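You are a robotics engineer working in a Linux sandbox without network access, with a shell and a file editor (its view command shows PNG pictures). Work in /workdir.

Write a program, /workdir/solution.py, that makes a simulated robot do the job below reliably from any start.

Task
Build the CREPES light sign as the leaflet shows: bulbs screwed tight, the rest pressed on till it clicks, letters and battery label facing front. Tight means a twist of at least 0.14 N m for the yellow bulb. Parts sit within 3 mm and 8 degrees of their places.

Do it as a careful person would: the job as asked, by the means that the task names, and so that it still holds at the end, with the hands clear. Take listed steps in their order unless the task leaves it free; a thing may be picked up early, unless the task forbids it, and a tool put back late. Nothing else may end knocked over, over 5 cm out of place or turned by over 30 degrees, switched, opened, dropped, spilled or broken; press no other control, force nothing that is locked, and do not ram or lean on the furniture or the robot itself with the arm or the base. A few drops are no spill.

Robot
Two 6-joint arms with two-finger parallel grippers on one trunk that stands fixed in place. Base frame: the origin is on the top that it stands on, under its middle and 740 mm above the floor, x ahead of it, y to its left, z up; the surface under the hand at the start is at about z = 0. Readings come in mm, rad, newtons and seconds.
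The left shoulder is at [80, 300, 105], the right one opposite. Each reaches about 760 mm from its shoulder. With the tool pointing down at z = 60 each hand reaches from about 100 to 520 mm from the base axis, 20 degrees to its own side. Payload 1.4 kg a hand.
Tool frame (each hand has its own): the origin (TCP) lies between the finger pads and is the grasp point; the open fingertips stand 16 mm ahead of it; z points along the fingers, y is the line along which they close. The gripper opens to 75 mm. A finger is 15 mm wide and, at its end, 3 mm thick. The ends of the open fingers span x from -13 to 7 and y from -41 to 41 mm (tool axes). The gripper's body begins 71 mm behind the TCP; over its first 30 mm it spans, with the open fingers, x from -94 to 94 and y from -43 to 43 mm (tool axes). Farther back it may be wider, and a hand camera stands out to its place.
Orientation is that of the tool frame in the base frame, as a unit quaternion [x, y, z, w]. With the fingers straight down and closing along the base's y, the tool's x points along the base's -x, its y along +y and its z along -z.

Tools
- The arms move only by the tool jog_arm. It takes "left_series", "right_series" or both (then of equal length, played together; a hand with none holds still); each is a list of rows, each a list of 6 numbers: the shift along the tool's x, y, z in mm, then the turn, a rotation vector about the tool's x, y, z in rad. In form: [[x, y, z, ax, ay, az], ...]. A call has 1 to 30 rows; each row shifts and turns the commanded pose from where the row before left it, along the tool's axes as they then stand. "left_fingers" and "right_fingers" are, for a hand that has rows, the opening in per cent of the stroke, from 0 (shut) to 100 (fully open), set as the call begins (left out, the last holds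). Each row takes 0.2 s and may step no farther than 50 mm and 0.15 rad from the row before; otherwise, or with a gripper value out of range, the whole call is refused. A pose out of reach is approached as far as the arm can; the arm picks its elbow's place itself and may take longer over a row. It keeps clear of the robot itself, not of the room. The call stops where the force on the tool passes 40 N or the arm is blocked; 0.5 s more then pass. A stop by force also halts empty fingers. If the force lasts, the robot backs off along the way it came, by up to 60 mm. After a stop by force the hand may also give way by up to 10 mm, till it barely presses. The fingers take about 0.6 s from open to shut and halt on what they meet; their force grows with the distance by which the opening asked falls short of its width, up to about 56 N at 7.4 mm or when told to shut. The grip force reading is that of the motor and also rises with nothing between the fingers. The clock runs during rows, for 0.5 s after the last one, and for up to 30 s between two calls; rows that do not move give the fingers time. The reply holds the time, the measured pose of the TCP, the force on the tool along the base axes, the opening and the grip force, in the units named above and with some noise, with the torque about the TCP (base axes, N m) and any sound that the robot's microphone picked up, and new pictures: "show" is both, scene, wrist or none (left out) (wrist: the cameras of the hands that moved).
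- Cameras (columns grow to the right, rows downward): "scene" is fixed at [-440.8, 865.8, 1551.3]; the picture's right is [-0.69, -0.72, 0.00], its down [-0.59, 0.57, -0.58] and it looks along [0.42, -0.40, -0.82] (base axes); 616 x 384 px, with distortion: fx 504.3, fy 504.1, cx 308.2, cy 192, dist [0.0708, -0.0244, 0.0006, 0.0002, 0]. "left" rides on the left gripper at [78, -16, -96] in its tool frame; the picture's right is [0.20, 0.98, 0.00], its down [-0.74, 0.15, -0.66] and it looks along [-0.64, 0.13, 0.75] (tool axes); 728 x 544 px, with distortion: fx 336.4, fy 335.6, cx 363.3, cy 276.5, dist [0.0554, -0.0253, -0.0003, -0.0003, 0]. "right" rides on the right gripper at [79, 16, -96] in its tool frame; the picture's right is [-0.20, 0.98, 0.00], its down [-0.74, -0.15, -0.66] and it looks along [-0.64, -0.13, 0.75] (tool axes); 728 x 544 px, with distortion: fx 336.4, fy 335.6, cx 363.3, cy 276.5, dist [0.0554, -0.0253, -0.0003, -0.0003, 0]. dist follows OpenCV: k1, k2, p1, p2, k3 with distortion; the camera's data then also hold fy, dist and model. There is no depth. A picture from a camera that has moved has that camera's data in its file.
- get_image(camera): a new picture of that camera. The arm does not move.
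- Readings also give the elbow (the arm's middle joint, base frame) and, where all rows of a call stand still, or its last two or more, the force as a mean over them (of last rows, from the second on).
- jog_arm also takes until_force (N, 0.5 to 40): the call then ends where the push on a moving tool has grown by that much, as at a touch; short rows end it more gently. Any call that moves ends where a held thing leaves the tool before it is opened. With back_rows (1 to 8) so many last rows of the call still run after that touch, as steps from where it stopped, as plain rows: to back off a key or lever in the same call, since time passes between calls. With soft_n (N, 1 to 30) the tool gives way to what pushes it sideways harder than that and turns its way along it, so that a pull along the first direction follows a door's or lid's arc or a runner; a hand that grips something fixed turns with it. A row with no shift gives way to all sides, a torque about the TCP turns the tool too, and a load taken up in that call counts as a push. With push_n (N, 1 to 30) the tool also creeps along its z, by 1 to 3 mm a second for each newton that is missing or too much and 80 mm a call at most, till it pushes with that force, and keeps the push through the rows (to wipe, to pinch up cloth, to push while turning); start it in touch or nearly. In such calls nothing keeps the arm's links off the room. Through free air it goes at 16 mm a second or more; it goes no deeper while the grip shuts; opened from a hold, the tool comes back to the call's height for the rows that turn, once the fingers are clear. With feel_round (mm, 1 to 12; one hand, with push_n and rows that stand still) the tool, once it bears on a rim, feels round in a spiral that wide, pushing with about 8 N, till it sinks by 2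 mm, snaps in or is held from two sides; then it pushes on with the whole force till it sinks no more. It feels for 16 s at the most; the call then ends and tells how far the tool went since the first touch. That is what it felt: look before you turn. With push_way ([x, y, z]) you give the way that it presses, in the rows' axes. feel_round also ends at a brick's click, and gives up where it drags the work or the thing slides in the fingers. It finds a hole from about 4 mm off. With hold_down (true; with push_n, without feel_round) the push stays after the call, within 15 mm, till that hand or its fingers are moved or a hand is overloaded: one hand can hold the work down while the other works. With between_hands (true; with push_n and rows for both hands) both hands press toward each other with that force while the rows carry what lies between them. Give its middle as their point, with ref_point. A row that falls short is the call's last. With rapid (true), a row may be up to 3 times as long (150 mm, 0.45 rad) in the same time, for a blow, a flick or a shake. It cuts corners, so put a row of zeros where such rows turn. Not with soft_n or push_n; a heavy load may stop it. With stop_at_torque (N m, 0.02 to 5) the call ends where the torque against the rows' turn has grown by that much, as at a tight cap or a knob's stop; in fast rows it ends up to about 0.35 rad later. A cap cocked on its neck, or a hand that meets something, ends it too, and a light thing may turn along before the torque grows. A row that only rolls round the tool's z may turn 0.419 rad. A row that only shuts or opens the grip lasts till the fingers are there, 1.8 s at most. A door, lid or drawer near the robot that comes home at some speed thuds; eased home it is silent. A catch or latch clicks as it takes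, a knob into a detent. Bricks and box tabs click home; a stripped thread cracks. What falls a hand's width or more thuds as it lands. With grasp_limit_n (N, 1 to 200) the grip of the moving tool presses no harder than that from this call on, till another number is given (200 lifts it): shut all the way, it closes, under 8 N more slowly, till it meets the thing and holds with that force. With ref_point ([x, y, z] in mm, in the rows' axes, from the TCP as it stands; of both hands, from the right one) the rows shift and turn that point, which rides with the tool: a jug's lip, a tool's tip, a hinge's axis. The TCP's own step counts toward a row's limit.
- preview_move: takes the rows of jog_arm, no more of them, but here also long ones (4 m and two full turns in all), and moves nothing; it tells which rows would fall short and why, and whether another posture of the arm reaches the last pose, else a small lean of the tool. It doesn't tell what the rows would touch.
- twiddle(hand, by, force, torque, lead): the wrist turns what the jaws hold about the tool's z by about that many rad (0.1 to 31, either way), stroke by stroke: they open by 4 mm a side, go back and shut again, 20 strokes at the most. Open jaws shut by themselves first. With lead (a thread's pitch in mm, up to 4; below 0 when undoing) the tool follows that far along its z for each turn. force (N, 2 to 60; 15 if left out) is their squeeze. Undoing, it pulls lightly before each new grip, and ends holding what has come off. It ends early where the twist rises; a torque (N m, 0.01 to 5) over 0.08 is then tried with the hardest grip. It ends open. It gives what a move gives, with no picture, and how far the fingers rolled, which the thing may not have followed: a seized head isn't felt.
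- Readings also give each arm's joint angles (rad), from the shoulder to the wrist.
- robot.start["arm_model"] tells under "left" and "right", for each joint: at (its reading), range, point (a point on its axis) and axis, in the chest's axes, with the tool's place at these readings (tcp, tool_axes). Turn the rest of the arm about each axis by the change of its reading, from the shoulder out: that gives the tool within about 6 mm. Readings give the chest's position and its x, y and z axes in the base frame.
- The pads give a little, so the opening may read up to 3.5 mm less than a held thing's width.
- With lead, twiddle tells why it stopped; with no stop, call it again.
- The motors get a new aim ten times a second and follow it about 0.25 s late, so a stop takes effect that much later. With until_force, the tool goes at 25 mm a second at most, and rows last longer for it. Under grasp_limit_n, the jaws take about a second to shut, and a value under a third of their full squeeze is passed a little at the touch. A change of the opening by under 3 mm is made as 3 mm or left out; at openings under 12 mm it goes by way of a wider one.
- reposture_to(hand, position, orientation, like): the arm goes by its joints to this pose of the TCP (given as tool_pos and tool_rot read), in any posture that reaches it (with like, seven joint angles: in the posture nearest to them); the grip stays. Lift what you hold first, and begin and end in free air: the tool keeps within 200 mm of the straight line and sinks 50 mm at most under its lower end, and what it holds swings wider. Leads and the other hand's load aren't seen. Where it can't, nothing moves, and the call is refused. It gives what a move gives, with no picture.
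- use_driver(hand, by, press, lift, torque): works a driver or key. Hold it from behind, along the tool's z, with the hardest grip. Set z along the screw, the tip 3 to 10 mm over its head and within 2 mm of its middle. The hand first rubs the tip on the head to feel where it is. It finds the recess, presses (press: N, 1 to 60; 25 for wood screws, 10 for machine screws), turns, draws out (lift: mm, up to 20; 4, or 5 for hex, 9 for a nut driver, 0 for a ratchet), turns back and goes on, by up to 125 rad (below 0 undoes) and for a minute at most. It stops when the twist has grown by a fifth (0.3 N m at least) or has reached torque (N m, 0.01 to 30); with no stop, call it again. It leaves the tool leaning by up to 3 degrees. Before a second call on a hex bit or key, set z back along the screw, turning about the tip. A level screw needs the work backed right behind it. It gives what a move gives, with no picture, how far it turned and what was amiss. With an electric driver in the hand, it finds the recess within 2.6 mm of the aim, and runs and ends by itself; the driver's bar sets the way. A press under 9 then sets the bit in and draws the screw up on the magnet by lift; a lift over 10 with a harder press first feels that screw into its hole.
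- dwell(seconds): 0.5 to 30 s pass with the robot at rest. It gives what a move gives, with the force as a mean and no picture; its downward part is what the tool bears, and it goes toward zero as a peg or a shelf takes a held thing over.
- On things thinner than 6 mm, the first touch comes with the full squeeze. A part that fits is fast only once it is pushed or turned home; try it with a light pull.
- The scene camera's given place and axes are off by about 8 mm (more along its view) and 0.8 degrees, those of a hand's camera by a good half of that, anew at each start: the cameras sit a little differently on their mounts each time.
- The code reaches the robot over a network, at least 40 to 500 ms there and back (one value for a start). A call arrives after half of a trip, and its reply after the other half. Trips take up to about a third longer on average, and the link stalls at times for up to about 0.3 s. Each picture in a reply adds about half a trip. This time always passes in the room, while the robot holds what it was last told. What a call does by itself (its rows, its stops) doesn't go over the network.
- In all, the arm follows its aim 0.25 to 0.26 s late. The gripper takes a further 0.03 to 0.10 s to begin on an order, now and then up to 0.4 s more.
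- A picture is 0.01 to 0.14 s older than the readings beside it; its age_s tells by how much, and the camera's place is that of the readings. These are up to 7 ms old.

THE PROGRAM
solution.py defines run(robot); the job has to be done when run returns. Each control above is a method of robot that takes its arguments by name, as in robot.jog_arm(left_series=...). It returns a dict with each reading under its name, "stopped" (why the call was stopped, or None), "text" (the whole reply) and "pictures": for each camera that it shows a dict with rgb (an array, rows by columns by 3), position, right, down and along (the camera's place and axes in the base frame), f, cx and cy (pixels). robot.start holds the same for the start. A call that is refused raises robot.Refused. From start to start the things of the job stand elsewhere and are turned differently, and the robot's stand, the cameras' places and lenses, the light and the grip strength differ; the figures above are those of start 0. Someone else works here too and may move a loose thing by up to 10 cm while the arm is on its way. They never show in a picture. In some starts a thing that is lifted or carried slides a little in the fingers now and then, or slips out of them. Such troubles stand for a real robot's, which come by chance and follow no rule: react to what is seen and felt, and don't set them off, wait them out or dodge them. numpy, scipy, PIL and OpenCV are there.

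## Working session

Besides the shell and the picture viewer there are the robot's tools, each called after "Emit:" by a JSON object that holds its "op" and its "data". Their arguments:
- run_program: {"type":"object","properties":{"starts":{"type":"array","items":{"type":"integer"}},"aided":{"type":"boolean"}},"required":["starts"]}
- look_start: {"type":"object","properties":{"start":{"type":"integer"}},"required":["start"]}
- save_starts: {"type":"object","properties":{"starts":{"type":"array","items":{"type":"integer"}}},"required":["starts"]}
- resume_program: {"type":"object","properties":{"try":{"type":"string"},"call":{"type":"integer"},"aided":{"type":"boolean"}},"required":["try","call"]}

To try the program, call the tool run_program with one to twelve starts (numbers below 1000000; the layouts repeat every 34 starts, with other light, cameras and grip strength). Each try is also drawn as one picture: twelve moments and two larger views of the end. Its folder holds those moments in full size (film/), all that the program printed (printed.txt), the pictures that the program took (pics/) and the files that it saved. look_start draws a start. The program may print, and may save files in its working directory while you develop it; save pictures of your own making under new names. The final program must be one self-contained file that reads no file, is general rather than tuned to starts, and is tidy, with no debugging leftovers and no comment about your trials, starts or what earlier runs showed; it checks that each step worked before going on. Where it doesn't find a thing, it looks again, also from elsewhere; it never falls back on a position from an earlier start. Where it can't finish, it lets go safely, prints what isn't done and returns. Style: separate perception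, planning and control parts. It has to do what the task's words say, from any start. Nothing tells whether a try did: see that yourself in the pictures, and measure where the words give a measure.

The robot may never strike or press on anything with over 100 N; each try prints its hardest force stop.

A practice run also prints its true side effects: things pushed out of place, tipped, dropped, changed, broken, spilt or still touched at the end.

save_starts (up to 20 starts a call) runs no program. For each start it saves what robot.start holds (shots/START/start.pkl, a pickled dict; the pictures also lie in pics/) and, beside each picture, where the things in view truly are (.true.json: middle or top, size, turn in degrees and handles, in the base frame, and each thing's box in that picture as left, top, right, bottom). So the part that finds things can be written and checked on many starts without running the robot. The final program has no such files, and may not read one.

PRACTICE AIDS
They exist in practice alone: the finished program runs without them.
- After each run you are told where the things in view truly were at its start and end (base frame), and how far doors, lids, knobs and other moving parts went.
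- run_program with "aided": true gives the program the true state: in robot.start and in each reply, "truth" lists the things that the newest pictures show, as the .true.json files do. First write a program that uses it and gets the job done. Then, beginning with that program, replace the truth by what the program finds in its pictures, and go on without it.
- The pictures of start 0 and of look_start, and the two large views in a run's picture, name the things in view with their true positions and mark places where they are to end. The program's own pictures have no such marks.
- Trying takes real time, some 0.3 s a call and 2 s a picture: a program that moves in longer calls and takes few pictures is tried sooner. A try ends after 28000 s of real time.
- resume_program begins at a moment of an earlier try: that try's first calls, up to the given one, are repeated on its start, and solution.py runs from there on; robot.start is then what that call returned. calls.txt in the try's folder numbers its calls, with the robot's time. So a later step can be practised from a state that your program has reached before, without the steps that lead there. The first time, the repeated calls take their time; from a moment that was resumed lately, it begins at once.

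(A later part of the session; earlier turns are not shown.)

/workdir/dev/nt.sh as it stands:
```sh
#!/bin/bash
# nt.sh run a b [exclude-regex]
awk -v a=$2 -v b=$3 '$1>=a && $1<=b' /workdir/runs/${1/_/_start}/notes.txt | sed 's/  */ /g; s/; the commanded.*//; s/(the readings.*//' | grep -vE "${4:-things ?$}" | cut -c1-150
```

Emit:
{"op": "run_program", "data": {"starts": [140,141,142,143,144,145,146,147,149,151,153,155], "aided": true}}

```text
start 140: the program ran to its end; ended at 1177 s after 259 calls; force stops 0; side effects: none; picture: runs/019_start140/film.png
truly, at the start (base frame, mm): sign base middle [412.0, -150.0, 37.0], turned -90.0 degrees; yellow bulb middle [344.0, -412.0, 37.0], turned -103.0 degrees; yellow bulb middle [418.0, -429.0, 37.0], turned -103.0 degrees; yellow bulb middle [328.0, -486.0, 37.0], turned -103.0 degrees; yellow bulb middle [402.0, -503.0, 37.0], turned -103.0 degrees; dimmer knob middle [568.0, -603.0, 11.0], turned -24.0 degrees; battery pack middle [543.0, -169.0, 14.0], turned -112.0 degrees; letter c block middle [430.0, 344.0, 13.0], turned -8.0 degrees; letter r block middle [302.0, 325.0, 13.0], turned -59.0 degrees; letter e block middle [347.0, 182.0, 13.0], turned -85.0 degrees; letter p block middle [543.0, 313.0, 13.0], turned 13.0 degrees; letter e block middle [237.0, -13.0, 13.0], turned 110.0 degrees; letter s block middle [200.0, 149.0, 13.0], turned 18.0 degrees; bulb block middle [373.0, -457.0, 11.0], turned -103.0 degrees; lid middle [757.0, 370.0, 154.0], turned -96.0 degrees; coffee jar middle [757.0, 370.0, 82.0], turned -96.0 degrees
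truly, at the end (base frame, mm): sign base middle [412.0, -150.0, 37.0], turned -90.0 degrees; yellow bulb middle [344.0, -412.0, 37.0], turned -103.0 degrees; yellow bulb middle [418.0, -429.0, 37.0], turned -103.0 degrees; yellow bulb middle [328.0, -486.0, 37.0], turned -103.0 degrees; yellow bulb middle [402.0, -503.0, 37.0], turned -103.0 degrees; dimmer knob middle [526.0, -555.0, 11.0], turned -17.0 degrees; battery pack middle [545.0, -426.0, 14.0], turned -113.0 degrees; letter c block middle [457.0, 5.0, 105.0], turned -90.0 degrees; letter p block middle [457.0, -181.0, 106.0], turned -90.0 degrees; letter e block middle [457.0, -243.0, 106.0], turned -90.0 degrees; letter s block middle [457.0, -305.0, 106.0], turned -90.0 degrees; bulb block middle [373.0, -457.0, 11.0], turned -103.0 degrees
259 1176s real 4565.12 cpu 754.45 7 prints, last: ['Not done: bulb 1, bulb 2, bulb 3, bulb 4, knob, battery']

start 141: the program ran to its end; ended at 1316 s after 297 calls; force stops 0; side effects: none; picture: runs/019_start141/film.png
truly, at the start (base frame, mm): sign base middle [387.0, -21.0, 37.0], turned -88.0 degrees; yellow bulb middle [434.0, -277.0, 37.0], turned -91.0 degrees; yellow bulb middle [510.0, -279.0, 37.0], turned -91.0 degrees; yellow bulb middle [433.0, -353.0, 37.0], turned -91.0 degrees; yellow bulb middle [509.0, -355.0, 37.0], turned -91.0 degrees; dimmer knob middle [264.0, -197.0, 11.0], turned 10.0 degrees; battery pack middle [342.0, -417.0, 14.0], turned -12.0 degrees; letter c block middle [357.0, 432.0, 13.0], turned 77.0 degrees; letter r block middle [456.0, 394.0, 13.0], turned 172.0 degrees; letter e block middle [489.0, 272.0, 13.0], turned -174.0 degrees; letter p block middle [670.0, 409.0, 13.0], turned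 31.0 degrees; letter e block middle [215.0, 93.0, 13.0], turned -91.0 degrees; letter s block middle [402.0, 268.0, 13.0], turned 40.0 degrees; bulb block middle [471.0, -316.0, 11.0], turned -91.0 degrees; leaflet middle [658.0, -27.0, 133.0], turned -89.0 degrees; lid middle [707.0, 520.0, 154.0], turned -96.0 degrees
truly, at the end (base frame, mm): sign base middle [387.0, -21.0, 37.0], turned -88.0 degrees; yellow bulb middle [434.0, -277.0, 37.0], turned -91.0 degrees; yellow bulb middle [510.0, -279.0, 37.0], turned -91.0 degrees; yellow bulb middle [433.0, -353.0, 37.0], turned -91.0 degrees; yellow bulb middle [509.0, -355.0, 37.0], turned -91.0 degrees; dimmer knob middle [263.0, -199.0, 11.0], turned 8.0 degrees; battery pack middle [342.0, -417.0, 14.0], turned -12.0 degrees; letter r block middle [429.0, 73.0, 106.0], turned -88.0 degrees; letter e block middle [435.0, -112.0, 106.0], turned -88.0 degrees; letter p block middle [433.0, -51.0, 106.0], turned -88.0 degrees; letter e block middle [431.0, 11.0, 106.0], turned -88.0 degrees; letter s block middle [437.0, -174.0, 106.0], turned -88.0 degrees; bulb block middle [471.0, -316.0, 11.0], turned -91.0 degrees
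297 1316s real 4865.29 cpu 821.81 7 prints, last: ['Not done: bulb 1, bulb 2, bulb 3, bulb 4, knob, battery']

start 142: the program ran to its end; ended at 1175 s after 301 calls; force stops 0; side effects: none; picture: runs/019_start142/film.png
truly, at the start (base frame, mm): sign base middle [366.0, -89.0, 37.0], turned 5.0 degrees; yellow bulb middle [405.0, -246.0, 37.0], turned -108.0 degrees; yellow bulb middle [478.0, -269.0, 37.0], turned -108.0 degrees; yellow bulb middle [382.0, -318.0, 37.0], turned -108.0 degrees; yellow bulb middle [454.0, -342.0, 37.0], turned -108.0 degrees; dimmer knob middle [374.0, -412.0, 11.0], turned -174.0 degrees; battery pack middle [585.0, -398.0, 14.0], turned -52.0 degrees; letter c block middle [427.0, 269.0, 13.0], turned 59.0 degrees; letter r block middle [350.0, 95.0, 13.0], turned 143.0 degrees; letter e block middle [435.0, 116.0, 13.0], turned 8.0 degrees; letter p block middle [547.0, 108.0, 13.0], turned 166.0 degrees; letter e block middle [571.0, 271.0, 13.0], turned -171.0 degrees; letter s block middle [425.0, 405.0, 13.0], turned 27.0 degrees; bulb block middle [430.0, -294.0, 11.0], turned -108.0 degrees; lid middle [757.0, 470.0, 154.0], turned -96.0 degrees; leaflet middle [715.0, -45.0, 133.0], turned -89.0 degrees
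truly, at the end (base frame, mm): sign base middle [366.0, -89.0, 37.0], turned 5.0 degrees; yellow bulb middle [405.0, -246.0, 37.0], turned -108.0 degrees; yellow bulb middle [477.0, -269.0, 37.0], turned -108.0 degrees; yellow bulb middle [382.0, -318.0, 37.0], turned -108.0 degrees; yellow bulb middle [454.0, -341.0, 37.0], turned -108.0 degrees; dimmer knob middle [374.0, -412.0, 11.0], turned -174.0 degrees; battery pack middle [585.0, -398.0, 14.0], turned -52.0 degrees; letter e block middle [455.0, -36.0, 106.0], turned 6.0 degrees; letter s block middle [516.0, -31.0, 106.0], turned 6.0 degrees; bulb block middle [429.0, -293.0, 11.0], turned -108.0 degrees
301 1175s real 4188.92 cpu 608.17 7 prints, last: ['Not done: bulb 1, bulb 2, bulb 3, bulb 4, knob, battery']

start 143: the program ran to its end; ended at 1233 s after 269 calls; force stops 0; side effects: none; picture: runs/019_start143/film.png
truly, at the start (base frame, mm): sign base middle [331.0, 15.0, 37.0], turned -171.0 degrees; yellow bulb middle [527.0, -215.0, 37.0], turned -115.0 degrees; yellow bulb middle [596.0, -247.0, 37.0], turned -115.0 degrees; yellow bulb middle [495.0, -284.0, 37.0], turned -115.0 degrees; yellow bulb middle [564.0, -316.0, 37.0], turned -115.0 degrees; dimmer knob middle [360.0, -179.0, 11.0], turned -165.0 degrees; battery pack middle [269.0, -349.0, 14.0], turned 23.0 degrees; letter c block middle [421.0, 393.0, 13.0], turned 60.0 degrees; letter r block middle [521.0, 223.0, 13.0], turned 28.0 degrees; letter e block middle [540.0, 409.0, 13.0], turned 80.0 degrees; letter p block middle [640.0, 429.0, 13.0], turned 4.0 degrees; letter e block middle [318.0, 460.0, 13.0], turned -14.0 degrees; letter s block middle [354.0, 197.0, 13.0], turned -78.0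 degrees; bulb block middle [546.0, -266.0, 11.0], turned -115.0 degrees; leaflet middle [708.0, 95.0, 133.0], turned -94.0 degrees; sugar box middle [757.0, -420.0, 27.0], turned -95.0 degrees
truly, at the end (base frame, mm): sign base middle [331.0, 15.0, 37.0], turned -171.0 degrees; yellow bulb middle [527.0, -215.0, 37.0], turned -115.0 degrees; yellow bulb middle [596.0, -247.0, 37.0], turned -115.0 degrees; yellow bulb middle [495.0, -284.0, 37.0], turned -115.0 degrees; yellow bulb middle [564.0, -316.0, 37.0], turned -115.0 degrees; dimmer knob middle [360.0, -179.0, 11.0], turned -165.0 degrees; battery pack middle [269.0, -349.0, 14.0], turned 23.0 degrees; letter c block middle [491.0, -5.0, 105.0], turned -172.0 degrees; letter r block middle [430.0, -15.0, 106.0], turned -171.0 degrees; letter e block middle [369.0, -24.0, 106.0], turned -171.0 degrees; letter p block middle [308.0, -34.0, 106.0], turned -171.0 degrees; letter e block middle [246.0, -43.0, 106.0], turned -171.0 degrees; letter s block middle [185.0, -53.0, 106.0], turned -171.0 degrees
269 1233s real 4746.32 cpu 773.77 7 prints, last: ['Not done: bulb 1, bulb 2, bulb 3, bulb 4, knob, battery']

start 144: the program ran to its end; ended at 1306 s after 294 calls; force stops 0; side effects: none; picture: runs/019_start144/film.png
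truly, at the start (base frame, mm): sign base middle [353.0, 65.0, 37.0], turned -89.0 degrees; yellow bulb middle [482.0, -203.0, 37.0], turned -80.0 degrees; yellow bulb middle [495.0, -278.0, 37.0], turned -80.0 degrees; yellow bulb middle [570.0, -265.0, 37.0], turned -80.0 degrees; dimmer knob middle [298.0, -298.0, 11.0], turned -129.0 degrees; battery pack middle [161.0, 31.0, 14.0], turned 2.0 degrees; letter c block middle [465.0, 443.0, 13.0], turned -23.0 degrees; letter r block middle [496.0, 221.0, 13.0], turned -135.0 degrees; letter e block middle [106.0, 450.0, 13.0], turned -125.0 degrees; letter p block middle [298.0, 486.0, 13.0], turned -67.0 degrees; letter e block middle [573.0, 409.0, 13.0], turned 81.0 degrees; letter s block middle [364.0, 362.0, 13.0], turned 89.0 degrees; bulb block middle [526.0, -234.0, 11.0], turned -80.0 degrees; leaflet middle [670.0, 90.0, 133.0], turned -89.0 degrees; sugar box middle [707.0, -420.0, 27.0], turned -95.0 degrees; lid middle [707.0, 620.0, 154.0], turned -96.0 degrees
truly, at the end (base frame, mm): sign base middle [353.0, 65.0, 37.0], turned -89.0 degrees; yellow bulb middle [482.0, -203.0, 37.0], turned -80.0 degrees; yellow bulb middle [557.0, -190.0, 37.0], turned -80.0 degrees; yellow bulb middle [495.0, -278.0, 37.0], turned -80.0 degrees; yellow bulb middle [570.0, -265.0, 37.0], turned -80.0 degrees; dimmer knob middle [314.0, -358.0, 11.0], turned -140.0 degrees; battery pack middle [161.0, 32.0, 14.0], turned 2.0 degrees; letter c block middle [394.0, 221.0, 105.0], turned -88.0 degrees; letter r block middle [396.0, 159.0, 106.0], turned -89.0 degrees; letter e block middle [397.0, 97.0, 106.0], turned -89.0 degrees; letter s block middle [401.0, -89.0, 106.0], turned -89.0 degrees
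294 1306s real 4778.08 cpu 796.64 7 prints, last: ['Not done: bulb 1, bulb 2, bulb 3, bulb 4, knob, battery']

start 145: the program ran to its end; ended at 1136 s after 271 calls; force stops 0; side effects: none; picture: runs/019_start145/film.png
truly, at the start (base frame, mm): sign base middle [305.0, 99.0, 37.0], turned -180.0 degrees; yellow bulb middle [394.0, -227.0, 37.0], turned -67.0 degrees; yellow bulb middle [464.0, -198.0, 37.0], turned -67.0 degrees; yellow bulb middle [423.0, -298.0, 37.0], turned -67.0 degrees; yellow bulb middle [493.0, -268.0, 37.0], turned -67.0 degrees; dimmer knob middle [476.0, -121.0, 11.0], turned -126.0 degrees; battery pack middle [229.0, -104.0, 14.0], turned 63.0 degrees; letter r block middle [577.0, 38.0, 13.0], turned -1.0 degrees; letter e block middle [203.0, 360.0, 13.0], turned 56.0 degrees; letter p block middle [495.0, 541.0, 13.0], turned 61.0 degrees; letter e block middle [344.0, 387.0, 13.0], turned 20.0 degrees; letter s block middle [445.0, 321.0, 13.0], turned -162.0 degrees; bulb block middle [443.0, -248.0, 11.0], turned -67.0 degrees; leaflet middle [720.0, 61.0, 133.0], turned -88.0 degrees; sugar box middle [757.0, -470.0, 27.0], turned -95.0 degrees
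truly, at the end (base frame, mm): sign base middle [305.0, 99.0, 37.0], turned -180.0 degrees; yellow bulb middle [394.0, -227.0, 37.0], turned -67.0 degrees; yellow bulb middle [464.0, -198.0, 37.0], turned -67.0 degrees; yellow bulb middle [423.0, -298.0, 37.0], turned -67.0 degrees; yellow bulb middle [493.0, -268.0, 37.0], turned -67.0 degrees; dimmer knob middle [475.0, -121.0, 11.0], turned -125.0 degrees; battery pack middle [229.0, -104.0, 14.0], turned 63.0 degrees; letter c block middle [461.0, 55.0, 105.0], turned -179.0 degrees; letter r block middle [399.0, 55.0, 106.0], turned -179.0 degrees; letter e block middle [337.0, 54.0, 106.0], turned -179.0 degrees; letter p block middle [275.0, 54.0, 106.0], turned -180.0 degrees; letter e block middle [213.0, 53.0, 106.0], turned -180.0 degrees; letter s block middle [151.0, 53.0, 106.0], turned -179.0 degrees; bulb block middle [443.0, -248.0, 11.0], turned -67.0 degrees
271 1136s real 4323.13 cpu 667.25 7 prints, last: ['Not done: bulb 1, bulb 2, bulb 3, bulb 4, knob, battery']

start 146: the program ran to its end; ended at 785 s after 159 calls; force stops 0; side effects: none; picture: runs/019_start146/film.png
truly, at the start (base frame, mm): sign base middle [322.0, -9.0, 37.0], turned -43.0 degrees; yellow bulb middle [439.0, -250.0, 37.0], turned -101.0 degrees; yellow bulb middle [514.0, -265.0, 37.0], turned -101.0 degrees; yellow bulb middle [425.0, -325.0, 37.0], turned -101.0 degrees; yellow bulb middle [499.0, -340.0, 37.0], turned -101.0 degrees; dimmer knob middle [504.0, -422.0, 11.0], turned 40.0 degrees; battery pack middle [317.0, -302.0, 14.0], turned -166.0 degrees; letter c block middle [334.0, 420.0, 13.0], turned 100.0 degrees; letter r block middle [454.0, 479.0, 13.0], turned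 -6.0 degrees; letter e block middle [599.0, 338.0, 13.0], turned -91.0 degrees; letter p block middle [213.0, 265.0, 13.0], turned -106.0 degrees; letter e block middle [386.0, 324.0, 13.0], turned -66.0 degrees; letter s block middle [213.0, 536.0, 13.0], turned 21.0 degrees; bulb block middle [469.0, -295.0, 11.0], turned -101.0 degrees; sugar box middle [707.0, -470.0, 27.0], turned -95.0 degrees; leaflet middle [667.0, -5.0, 133.0], turned -93.0 degrees
truly, at the end (base frame, mm): sign base middle [322.0, -9.0, 37.0], turned -43.0 degrees; yellow bulb middle [439.0, -250.0, 37.0], turned -101.0 degrees; yellow bulb middle [514.0, -265.0, 37.0], turned -101.0 degrees; yellow bulb middle [425.0, -325.0, 37.0], turned -101.0 degrees; yellow bulb middle [499.0, -340.0, 37.0], turned -101.0 degrees; dimmer knob middle [504.0, -422.0, 11.0], turned 40.0 degrees; battery pack middle [317.0, -302.0, 14.0], turned -166.0 degrees; letter c block middle [334.0, 420.0, 13.0], turned 100.0 degrees; letter r block middle [454.0, 479.0, 13.0], turned -6.0 degrees; letter e block middle [599.0, 338.0, 13.0], turned -91.0 degrees; letter p block middle [213.0, 265.0, 13.0], turned -106.0 degrees; letter e block middle [386.0, 324.0, 13.0], turned -66.0 degrees; letter s block middle [213.0, 536.0, 13.0], turned 21.0 degrees
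159 784s real 3451.68 cpu 588.11 62 prints, last: ['CAP']

start 147: the program ran to its end; ended at 1351 s after 301 calls; force stops 1, the hardest at 45 N; side effects: sign letter is still touched; picture: runs/019_start147/film.png
truly, at the start (base frame, mm): sign base middle [400.0, 77.0, 37.0], turned -91.0 degrees; yellow bulb middle [475.0, -202.0, 37.0], turned -125.0 degrees; yellow bulb middle [537.0, -246.0, 37.0], turned -125.0 degrees; yellow bulb middle [431.0, -264.0, 37.0], turned -125.0 degrees; yellow bulb middle [493.0, -308.0, 37.0], turned -125.0 degrees; dimmer knob middle [216.0, -236.0, 11.0], turned -97.0 degrees; battery pack middle [242.0, -124.0, 14.0], turned -19.0 degrees; letter c block middle [637.0, 363.0, 13.0], turned -153.0 degrees; letter r block middle [311.0, 495.0, 13.0], turned -39.0 degrees; letter e block middle [449.0, 371.0, 13.0], turned -9.0 degrees; letter p block middle [544.0, 273.0, 13.0], turned 104.0 degrees; letter e block middle [282.0, 375.0, 13.0], turned 4.0 degrees; letter s block middle [171.0, 400.0, 13.0], turned 42.0 degrees; bulb block middle [484.0, -255.0, 11.0], turned -125.0 degrees; sugar box middle [757.0, -470.0, 27.0], turned -95.0 degrees; leaflet middle [697.0, -3.0, 133.0], turned -89.0 degrees
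truly, at the end (base frame, mm): sign base middle [400.0, 77.0, 37.0], turned -91.0 degrees; yellow bulb middle [475.0, -202.0, 37.0], turned -125.0 degrees; yellow bulb middle [537.0, -246.0, 37.0], turned -125.0 degrees; yellow bulb middle [431.0, -264.0, 37.0], turned -125.0 degrees; yellow bulb middle [493.0, -308.0, 37.0], turned -125.0 degrees; dimmer knob middle [191.0, -263.0, 11.0], turned -131.0 degrees; battery pack middle [241.0, -124.0, 14.0], turned -18.0 degrees; letter r block middle [447.0, 169.0, 106.0], turned -91.0 degrees; letter e block middle [446.0, 107.0, 106.0], turned -90.0 degrees; letter s block middle [305.0, -383.0, 24.0], turned 105.0 degrees; bulb block middle [484.0, -255.0, 11.0], turned -125.0 degrees
301 1351s real 4959.21 cpu 850.82 9 prints, last: ['CAP']

start 149: the program ran to its end; ended at 1351 s after 331 calls; force stops 0; side effects: sign letter is still touched; picture: runs/019_start149/film.png
truly, at the start (base frame, mm): sign base middle [412.0, 0.0, 37.0], turned -90.0 degrees; yellow bulb middle [406.0, -286.0, 37.0], turned -103.0 degrees; yellow bulb middle [480.0, -304.0, 37.0], turned -103.0 degrees; yellow bulb middle [389.0, -360.0, 37.0], turned -103.0 degrees; yellow bulb middle [463.0, -378.0, 37.0], turned -103.0 degrees; dimmer knob middle [433.0, -470.0, 11.0], turned -72.0 degrees; battery pack middle [561.0, -120.0, 14.0], turned -5.0 degrees; letter c block middle [548.0, 410.0, 13.0], turned -108.0 degrees; letter r block middle [476.0, 276.0, 13.0], turned -144.0 degrees; letter e block middle [206.0, 420.0, 13.0], turned -28.0 degrees; letter p block middle [295.0, 247.0, 13.0], turned 167.0 degrees; letter s block middle [257.0, 51.0, 13.0], turned -119.0 degrees; bulb block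 middle [434.0, -332.0, 11.0], turned -103.0 degrees; leaflet middle [717.0, 14.0, 133.0], turned -88.0 degrees; lid middle [757.0, 520.0, 154.0], turned -96.0 degrees; coffee jar middle [757.0, 520.0, 82.0], turned -96.0 degrees
truly, at the end (base frame, mm): sign base middle [412.0, 0.0, 37.0], turned -90.0 degrees; yellow bulb middle [406.0, -286.0, 37.0], turned -103.0 degrees; yellow bulb middle [463.0, -378.0, 37.0], turned -103.0 degrees; dimmer knob middle [433.0, -470.0, 11.0], turned -72.0 degrees; battery pack middle [552.0, -174.0, 14.0], turned -5.0 degrees; letter c block middle [457.0, 155.0, 105.0], turned -90.0 degrees; letter r block middle [457.0, 93.0, 106.0], turned -90.0 degrees; letter e block middle [206.0, 420.0, 13.0], turned -28.0 degrees; letter p block middle [283.0, 190.0, 13.0], turned 165.0 degrees; letter e block middle [457.0, 31.0, 106.0], turned -90.0 degrees; letter s block middle [456.0, -35.0, 130.0], turned 90.0 degrees; leaflet middle [717.0, 14.0, 133.0], turned -88.0 degrees; bulb block middle [434.0, -332.0, 11.0], turned -103.0 degrees
331 1351s real 4673.44 cpu 683.93 12 prints, last: ['CAP']

start 151: the program ran to its end; ended at 1370 s after 241 calls; force stops 0; side effects: none; picture: runs/019_start151/film.png
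truly, at the start (base frame, mm): sign base middle [236.0, -20.0, 37.0], turned 59.0 degrees; yellow bulb middle [523.0, -274.0, 37.0], turned -106.0 degrees; yellow bulb middle [596.0, -295.0, 37.0], turned -106.0 degrees; yellow bulb middle [502.0, -347.0, 37.0], turned -106.0 degrees; yellow bulb middle [575.0, -368.0, 37.0], turned -106.0 degrees; dimmer knob middle [482.0, -448.0, 11.0], turned -149.0 degrees; battery pack middle [342.0, -337.0, 14.0], turned -1.0 degrees; letter c block middle [269.0, 287.0, 13.0], turned 172.0 degrees; letter r block middle [237.0, 474.0, 13.0], turned -15.0 degrees; letter e block middle [490.0, 442.0, 13.0], turned 106.0 degrees; letter p block middle [569.0, 273.0, 13.0], turned -68.0 degrees; letter e block middle [481.0, 346.0, 13.0], turned -61.0 degrees; letter s block middle [493.0, 174.0, 13.0], turned 73.0 degrees; bulb block middle [549.0, -321.0, 11.0], turned -106.0 degrees; lid middle [707.0, 520.0, 154.0], turned -96.0 degrees; coffee jar middle [707.0, 520.0, 82.0], turned -96.0 degrees
truly, at the end (base frame, mm): sign base middle [236.0, -20.0, 37.0], turned 59.0 degrees; yellow bulb middle [596.0, -295.0, 37.0], turned -106.0 degrees; yellow bulb middle [502.0, -347.0, 37.0], turned -106.0 degrees; yellow bulb middle [575.0, -368.0, 37.0], turned -106.0 degrees; dimmer knob middle [482.0, -448.0, 11.0], turned -149.0 degrees; battery pack middle [342.0, -337.0, 14.0], turned -1.0 degrees; letter c block middle [117.0, -130.0, 105.0], turned 59.0 degrees; letter r block middle [149.0, -77.0, 106.0], turned 59.0 degrees; letter e block middle [467.0, 205.0, 37.0], turned -148.0 degrees; letter p block middle [213.0, 29.0, 106.0], turned 59.0 degrees; letter s block middle [494.0, 172.0, 13.0], turned 71.0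 degrees; leaflet middle [661.0, 0.0, 133.0], turned -90.0 degrees
241 1370s real 5026.80 cpu 937.15 9 prints, last: ['CAP']

start 153: the program ran to its end; ended at 1351 s after 286 calls; force stops 0; side effects: none; picture: runs/019_start153/film.png
truly, at the start (base frame, mm): sign base middle [330.0, -149.0, 37.0], turned -173.0 degrees; yellow bulb middle [391.0, -311.0, 37.0], turned -77.0 degrees; yellow bulb middle [465.0, -294.0, 37.0], turned -77.0 degrees; yellow bulb middle [408.0, -386.0, 37.0], turned -77.0 degrees; yellow bulb middle [482.0, -368.0, 37.0], turned -77.0 degrees; dimmer knob middle [601.0, -321.0, 11.0], turned 37.0 degrees; battery pack middle [221.0, -368.0, 14.0], turned -40.0 degrees; letter c block middle [246.0, 305.0, 13.0], turned 130.0 degrees; letter r block middle [493.0, 411.0, 13.0], turned 88.0 degrees; letter e block middle [649.0, 279.0, 13.0], turned -147.0 degrees; letter p block middle [540.0, 215.0, 13.0], turned -85.0 degrees; letter e block middle [491.0, 48.0, 13.0], turned -169.0 degrees; letter s block middle [283.0, 202.0, 13.0], turned 97.0 degrees; bulb block middle [436.0, -340.0, 11.0], turned -77.0 degrees; leaflet middle [711.0, -50.0, 133.0], turned -90.0 degrees; lid middle [757.0, 470.0, 154.0], turned -96.0 degrees
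truly, at the end (base frame, mm): sign base middle [330.0, -149.0, 37.0], turned -173.0 degrees; yellow bulb middle [391.0, -311.0, 37.0], turned -77.0 degrees; yellow bulb middle [465.0, -294.0, 37.0], turned -77.0 degrees; yellow bulb middle [408.0, -386.0, 37.0], turned -77.0 degrees; yellow bulb middle [482.0, -368.0, 37.0], turned -77.0 degrees; dimmer knob middle [577.0, -324.0, 11.0], turned 37.0 degrees; battery pack middle [221.0, -368.0, 14.0], turned -40.0 degrees; letter c block middle [489.0, -173.0, 105.0], turned -172.0 degrees; letter r block middle [428.0, -181.0, 106.0], turned -173.0 degrees; letter e block middle [243.0, -205.0, 106.0], turned -173.0 degrees; letter p block middle [305.0, -197.0, 106.0], turned -172.0 degrees; letter e block middle [366.0, -189.0, 106.0], turned -172.0 degrees; letter s block middle [278.0, 202.0, 13.0], turned 97.0 degrees; bulb block middle [436.0, -340.0, 11.0], turned -77.0 degrees
286 1351s real 5209.47 cpu 950.04 9 prints, last: ['CAP']

start 155: the program ran to its end; ended at 1355 s after 263 calls; force stops 0; side effects: none; picture: runs/019_start155/film.png
truly, at the start (base frame, mm): sign base middle [194.0, 22.0, 37.0], turned -89.0 degrees; yellow bulb middle [381.0, -164.0, 37.0], turned -123.0 degrees; yellow bulb middle [444.0, -206.0, 37.0], turned -123.0 degrees; yellow bulb middle [339.0, -227.0, 37.0], turned -123.0 degrees; yellow bulb middle [402.0, -269.0, 37.0], turned -123.0 degrees; dimmer knob middle [597.0, -128.0, 11.0], turned 149.0 degrees; battery pack middle [439.0, 118.0, 14.0], turned 145.0 degrees; letter c block middle [306.0, 470.0, 13.0], turned -155.0 degrees; letter r block middle [548.0, 252.0, 13.0], turned 129.0 degrees; letter e block middle [457.0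, 474.0, 13.0], turned -166.0 degrees; letter p block middle [134.0, 483.0, 13.0], turned 133.0 degrees; letter e block middle [496.0, 586.0, 13.0], turned -176.0 degrees; letter s block middle [392.0, 609.0, 13.0], turned -13.0 degrees; bulb block middle [391.0, -217.0, 11.0], turned -123.0 degrees; sugar box middle [757.0, -370.0, 27.0], turned -95.0 degrees
truly, at the end (base frame, mm): sign base middle [194.0, 22.0, 37.0], turned -89.0 degrees; yellow bulb middle [381.0, -164.0, 37.0], turned -124.0 degrees; yellow bulb middle [444.0, -206.0, 37.0], turned -123.0 degrees; yellow bulb middle [402.0, -269.0, 37.0], turned -123.0 degrees; dimmer knob middle [559.0, -108.0, 11.0], turned 150.0 degrees; battery pack middle [439.0, 118.0, 14.0], turned 145.0 degrees; letter c block middle [237.0, 178.0, 105.0], turned -90.0 degrees; letter r block middle [238.0, 116.0, 106.0], turned -89.0 degrees; letter e block middle [50.0, 70.0, 24.0], turned -67.0 degrees; letter p block middle [239.0, -8.0, 106.0], turned -89.0 degrees; letter e block middle [239.0, 54.0, 106.0], turned -89.0 degrees; letter s block middle [241.0, -132.0, 106.0], turned -90.0 degrees; bulb block middle [391.0, -217.0, 11.0], turned -123.0 degrees
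263 1354s real 5181.71 cpu 1042.98 24 prints, last: ['CAP']
```

```bash
cd /workdir; dev/nt.sh 019_146 0 160 "head pan" | cut -c1-200 | head -120
```

```text
0 0s /workdir/runs/019_start146
4 14s look 420.00 ('left', [40.0, 100.0, 408.0])
5 18s look 420.00 ('left', [385.0, 205.0, 456.0])
6 21s look 420.00 ('left', [261.0, -80.0, 483.0])
7 25s look 420.00 ('left', [289.0, 260.0, 393.0])
9 31s look 420.00 ('right', [142.0, -12.0, 441.0])
10 35s look 420.00 ('right', [428.0, -209.0, 434.0])
11 39s look 420.00 ('right', [51.0, 29.0, 528.0])
13 47s look 420.00 ('right', [294.0, -317.0, 479.0])
13 47s base left 0.69 798
13 47s base left 0.61 378
13 47s base left 0.78 685
13 47s base right 0.62 449
15 58s look 380.00 ('right', [53.0, -66.0, 392.0])
15 58s base right 0.76 693
17 66s look 230.00 ('left', [207.0, 119.0, 330.0])
17 66s base left 0.80 969
18 74s look 230.00 ('left', [280.0, 83.0, 322.0])
18 74s base left 0.80 1034
21 87s REPLY right hand out of reach, approached as far as the arm can: row 7 (row 7: the arm can't take that pose from this posture; short by 32.0 mm
22 91s REPLY right hand out of reach, approached as far as the arm can: row 16 (row 16: joint 3, 4 at its end (1 is at the shoulder); short by 24.0 mm
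23 92s REPLY right hand out of reach, approached as far as the arm can: row 1 (row 1: joint 3, 4 at its end (1 is at the shoulder); short by 15.0 mm a
24 93s REPLY right hand out of reach, approached as far as the arm can: row 1 (row 1: joint 3, 4 at its end (1 is at the shoulder); short by 9.0 mm an
25 94s REPLY right hand out of reach, approached as far as the arm can: row 2 (row 2: joint 3, 4, 6 at its end (1 is at the shoulder); short by 31.0 m
26 95s REPLY right hand out of reach, approached as far as the arm can: row 1 (row 1: joint 3, 4, 6 at its end (1 is at the shoulder); short by 11.0 m
26 95s look 230.00
26 95s things bul(419,-250)1.6 C(310,424)1.4 P(189,266)1.3 bul(406,-324)1.3 bul(494,-263)1.1 E(364,328)1.1 bul(479,-336)1.1 R(428,483)0.5 E(575,345)0.
27 124s REPLY right hand out of reach, approached as far as the arm can: row 1 (row 1: joint 3, 4, 6 at its end (1 is at the shoulder); short by 13.0 
28 125s REPLY right hand out of reach, approached as far as the arm can: row 1 (row 1: joint 3, 4, 6 at its end (1 is at the shoulder); short by 13.0 
29 126s REPLY right hand out of reach, approached as far as the arm can: row 1 (row 1: joint 3, 4, 6 at its end (1 is at the shoulder); short by 13.0 
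30 127s REPLY right hand out of reach, approached as far as the arm can: row 1 (row 1: joint 3, 4, 6 at its end (1 is at the shoulder); short by 12.0 
31 128s REPLY right hand out of reach, approached as far as the arm can: row 1 (row 1: joint 3, 4, 6 at its end (1 is at the shoulder); short by 13.0 
32 129s REPLY right hand out of reach, approached as far as the arm can: row 1 (row 1: joint 3, 4, 6 at its end (1 is at the shoulder); short by 14.0 
33 130s REPLY right hand out of reach, approached as far as the arm can: row 1 (row 1: joint 3, 4, 6 at its end (1 is at the shoulder); short by 12.0 
34 131s REPLY right hand out of reach, approached as far as the arm can: row 1 (row 1: joint 3, 4, 6 at its end (1 is at the shoulder); short by 10.0 
35 132s REPLY right hand out of reach, approached as far as the arm can: row 1 (row 1: joint 3, 4, 6 at its end (1 is at the shoulder); short by 11.0 
36 133s REPLY right hand out of reach, approached as far as the arm can: row 1 (row 1: joint 3, 4, 6 at its end (1 is at the shoulder); short by 9.0 m
37 134s REPLY right hand out of reach, approached as far as the arm can: row 1 (row 1: joint 3, 4, 6 at its end (1 is at the shoulder); short by 10.0 
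38 135s REPLY right hand out of reach, approached as far as the arm can: row 1 (row 1: joint 3, 4, 6 at its end (1 is at the shoulder); short by 7.0 m
38 135s look 250.00
38 135s things
39 137s REPLY right hand out of reach, approached as far as the arm can: row 1 (row 1: joint 3, 4, 6 at its end (1 is at the shoulder); short by 15.0 
40 138s REPLY right hand out of reach, approached as far as the arm can: row 1 (row 1: joint 3, 4, 6 at its end (1 is at the shoulder); short by 14.0 
41 139s REPLY right hand out of reach, approached as far as the arm can: row 1 (row 1: joint 3, 4, 6 at its end (1 is at the shoulder); short by 13.0 
42 140s REPLY right hand out of reach, approached as far as the arm can: row 1 (row 1: joint 3, 4, 6 at its end (1 is at the shoulder); short by 9.0 m
43 141s REPLY right hand out of reach, approached as far as the arm can: row 1 (row 1: joint 3, 4, 6 at its end (1 is at the shoulder); short by 15.0 
44 142s REPLY right hand out of reach, approached as far as the arm can: row 1 (row 1: joint 3, 4, 6 at its end (1 is at the shoulder); short by 15.0 
45 143s REPLY right hand out of reach, approached as far as the arm can: row 1 (row 1: joint 3, 4, 6 at its end (1 is at the shoulder); short by 13.0 
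46 144s REPLY right hand out of reach, approached as far as the arm can: row 1 (row 1: joint 3, 4, 6 at its end (1 is at the shoulder); short by 8.0 m
47 145s REPLY right hand out of reach, approached as far as the arm can: row 1 (row 1: joint 3, 4, 6 at its end (1 is at the shoulder); short by 14.0 
48 146s REPLY right hand out of reach, approached as far as the arm can: row 1 (row 1: joint 3, 4, 6 at its end (1 is at the shoulder); short by 7.0 m
49 147s REPLY right hand out of reach, approached as far as the arm can: row 1 (row 1: joint 3, 4, 6 at its end (1 is at the shoulder); short by 13.0 
50 148s REPLY right hand out of reach, approached as far as the arm can: row 1 (row 1: joint 3, 4, 6 at its end (1 is at the shoulder); short by 16.0 
50 148s look 420.00
50 148s things
51 150s REPLY right hand out of reach, approached as far as the arm can: row 1 (row 1: joint 3, 4, 6 at its end (1 is at the shoulder); short by 13.0 
52 151s REPLY right hand out of reach, approached as far as the arm can: row 1 (row 1: joint 3, 4, 6 at its end (1 is at the shoulder); short by 12.0 
53 152s REPLY right hand out of reach, approached as far as the arm can: row 1 (row 1: joint 3, 4, 6 at its end (1 is at the shoulder); short by 13.0 
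54 153s REPLY right hand out of reach, approached as far as the arm can: row 1 (row 1: joint 3, 4, 6 at its end (1 is at the shoulder); short by 13.0 
55 154s REPLY right hand out of reach, approached as far as the arm can: row 1 (row 1: joint 3, 4, 6 at its end (1 is at the shoulder); short by 14.0 
56 155s REPLY right hand out of reach, approached as far as the arm can: row 1 (row 1: joint 3, 4, 6 at its end (1 is at the shoulder); short by 12.0 
57 156s REPLY right hand out of reach, approached as far as the arm can: row 1 (row 1: joint 3, 4, 6 at its end (1 is at the shoulder); short by 10.0 
58 157s REPLY right hand out of reach, approached as far as the arm can: row 1 (row 1: joint 3, 4, 6 at its end (1 is at the shoulder); short by 14.0 
59 158s REPLY right hand out of reach, approached as far as the arm can: row 1 (row 1: joint 3, 4, 6 at its end (1 is at the shoulder); short by 8.0 m
60 159s REPLY right hand out of reach, approached as far as the arm can: row 1 (row 1: joint 3, 4, 6 at its end (1 is at the shoulder); short by 12.0 
61 160s REPLY right hand out of reach, approached as far as the arm can: row 1 (row 1: joint 3, 4, 6 at its end (1 is at the shoulder); short by 8.0 m
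62 162s REPLY right hand out of reach, approached as far as the arm can: row 1 (row 1: joint 3, 4, 6 at its end (1 is at the shoulder); short by 11.0 
62 162s look 420.00
62 162s things
63 163s REPLY right hand out of reach, approached as far as the arm can: row 1 (row 1: joint 3, 4, 6 at its end (1 is at the shoulder); short by 14.0 
64 164s REPLY right hand out of reach, approached as far as the arm can: row 1 (row 1: joint 3, 4, 6 at its end (1 is at the shoulder); short by 8.0 m
65 166s REPLY right hand out of reach, approached as far as the arm can: row 1 (row 1: joint 3, 4, 6 at its end (1 is at the shoulder); short by 8.0 m
66 167s REPLY right hand out of reach, approached as far as the arm can: row 1 (row 1: joint 3, 4, 6 at its end (1 is at the shoulder); short by 13.0 
67 168s REPLY right hand out of reach, approached as far as the arm can: row 1 (row 1: joint 3, 4, 6 at its end (1 is at the shoulder); short by 14.0 
68 168s REPLY right hand out of reach, approached as far as the arm can: row 1 (row 1: joint 3, 4, 6 at its end (1 is at the shoulder); short by 14.0 
69 170s REPLY right hand out of reach, approached as far as the arm can: row 1 (row 1: joint 3, 4, 6 at its end (1 is at the shoulder); short by 8.0 m
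70 171s REPLY right hand out of reach, approached as far as the arm can: row 1 (row 1: joint 3, 4, 6 at its end (1 is at the shoulder); short by 9.0 m
71 172s REPLY right hand out of reach, approached as far as the arm can: row 1 (row 1: joint 3, 4, 6 at its end (1 is at the shoulder); short by 13.0 
72 173s REPLY right hand out of reach, approached as far as the arm can: row 2 (row 2: joint 3, 4, 6 at its end (1 is at the shoulder); short by 15.0 
73 174s REPLY right hand out of reach, approached as far as the arm can: row 1 (row 1: joint 3, 4, 6 at its end (1 is at the shoulder); short by 14.0 
74 175s REPLY right hand out of reach, approached as far as the arm can: row 1 (row 1: joint 3, 4, 6 at its end (1 is at the shoulder); short by 16.0 
74 175s look 420.00
74 175s things
75 176s REPLY right hand out of reach, approached as far as the arm can: row 1 (row 1: joint 3, 4, 6 at its end (1 is at the shoulder); short by 14.0 
76 177s REPLY right hand out of reach, approached as far as the arm can: row 1 (row 1: joint 3, 4, 6 at its end (1 is at the shoulder); short by 14.0 
77 178s REPLY right hand out of reach, approached as far as the arm can: row 1 (row 1: joint 3, 4, 6 at its end (1 is at the shoulder); short by 14.0 
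78 179s REPLY right hand out of reach, approached as far as the arm can: row 1 (row 1: joint 3, 4, 6 at its end (1 is at the shoulder); short by 12.0 
79 180s REPLY right hand out of reach, approached as far as the arm can: row 1 (row 1: joint 3, 4, 6 at its end (1 is at the shoulder); short by 11.0 
80 181s REPLY right hand out of reach, approached as far as the arm can: row 1 (row 1: joint 3, 4, 6 at its end (1 is at the shoulder); short by 15.0 
81 182s REPLY right hand out of reach, approached as far as the arm can: row 1 (row 1: joint 3, 4, 6 at its end (1 is at the shoulder); short by 13.0 
82 183s REPLY right hand out of reach, approached as far as the arm can: row 1 (row 1: joint 3, 4, 6 at its end (1 is at the shoulder); short by 11.0 
83 184s REPLY right hand out of reach, approached as far as the arm can: row 1 (row 1: joint 3, 4, 6 at its end (1 is at the shoulder); short by 8.0 m
84 185s REPLY right hand out of reach, approached as far as the arm can: row 1 (row 1: joint 3, 4, 6 at its end (1 is at the shoulder); short by 16.0 
85 186s REPLY right hand out of reach, approached as far as the arm can: row 1 (row 1: joint 3, 4, 6 at its end (1 is at the shoulder); short by 6.0 m
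86 188s REPLY right hand out of reach, approached as far as the arm can: row 1 (row 1: joint 3, 4, 6 at its end (1 is at the shoulder); short by 14.0 
86 188s look 420.00
86 188s things
87 189s REPLY right hand out of reach, approached as far as the arm can: row 1 (row 1: joint 3, 4, 6 at its end (1 is at the shoulder); short by 14.0 
88 190s REPLY right hand out of reach, approached as far as the arm can: row 1 (row 1: joint 3, 4, 6 at its end (1 is at the shoulder); short by 13.0 
89 191s REPLY right hand out of reach, approached as far as the arm can: row 1 (row 1: joint 3, 4, 6 at its end (1 is at the shoulder); short by 13.0 
90 192s REPLY right hand out of reach, approached as far as the arm can: row 1 (row 1: joint 3, 4, 6 at its end (1 is at the shoulder); short by 14.0 
91 193s REPLY right hand out of reach, approached as far as the arm can: row 1 (row 1: joint 3, 4, 6 at its end (1 is at the shoulder); short by 16.0 
92 194s REPLY right hand out of reach, approached as far as the arm can: row 1 (row 1: joint 3, 4, 6 at its end (1 is at the shoulder); short by 15.0 
93 195s REPLY right hand out of reach, approached as far as the arm can: row 1 (row 1: joint 3, 4, 6 at its end (1 is at the shoulder); short by 12.0 
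94 196s REPLY right hand out of reach, approached as far as the arm can: row 1 (row 1: joint 3, 4, 6 at its end (1 is at the shoulder); short by 14.0 
95 197s REPLY right hand out of reach, approached as far as the arm can: row 1 (row 1: joint 3, 4, 6 at its end (1 is at the shoulder); short by 14.0 
96 198s REPLY right hand out of reach, approached as far as the arm can: row 1 (row 1: joint 3, 4, 6 at its end (1 is at the shoulder); short by 13.0 
97 199s REPLY right hand out of reach, approached as far as the arm can: row 1 (row 1: joint 3, 4, 6 at its end (1 is at the shoulder); short by 12.0 
98 200s REPLY right hand out of reach, approached as far as the arm can: row 1 (row 1: joint 3, 4, 6 at its end (1 is at the shoulder); short by 11.0 
98 200s look 420.00
98 200s things
98 200s PLAN letter 1 (C) [310. 424. 13.] l/70>[460. 380. 0.]u l/7>[219. 130. 62.]u cpu 5.2
99 208s REPLY right hand out of reach, approached as far as the arm can: row 1 (row 1: joint 3, 4, 6 at its end (1 is at the shoulder); short by 14.0 
99 208s PRINT letter 1 (C): a move was cut short: right hand out of reach, approached as far as the arm can
99 208s PLAN letter 1 (C) [310. 424. 13.] l/100>[471. 282. 16.]l l/60>[400. 180. 0.]u l/7>[219. 130. 62.]u cpu 9.8
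100 218s REPLY right hand out of reach, approached as far as the arm can: row 1 (row 1: joint 3, 4, 6 at its end (1 is at the shoulder); short by 13.0
100 218s PRINT letter 1 (C): a move was cut short: right hand out of reach, approached as far as the arm can
100 218s PLAN letter 1 (C) [310. 424. 13.] l/70>[482. 278. 16.]l l/60>[400. 180. 0.]u l/7>[219. 130. 62.]u cpu 10.3
101 230s REPLY right hand out of reach, approached as far as the arm can: row 1 (row 1: joint 3, 4, 6 at its end (1 is at the shoulder); short by 12.0
101 230s PRINT letter 1 (C): a move was cut short: right hand out of reach, approached as far as the arm can
```

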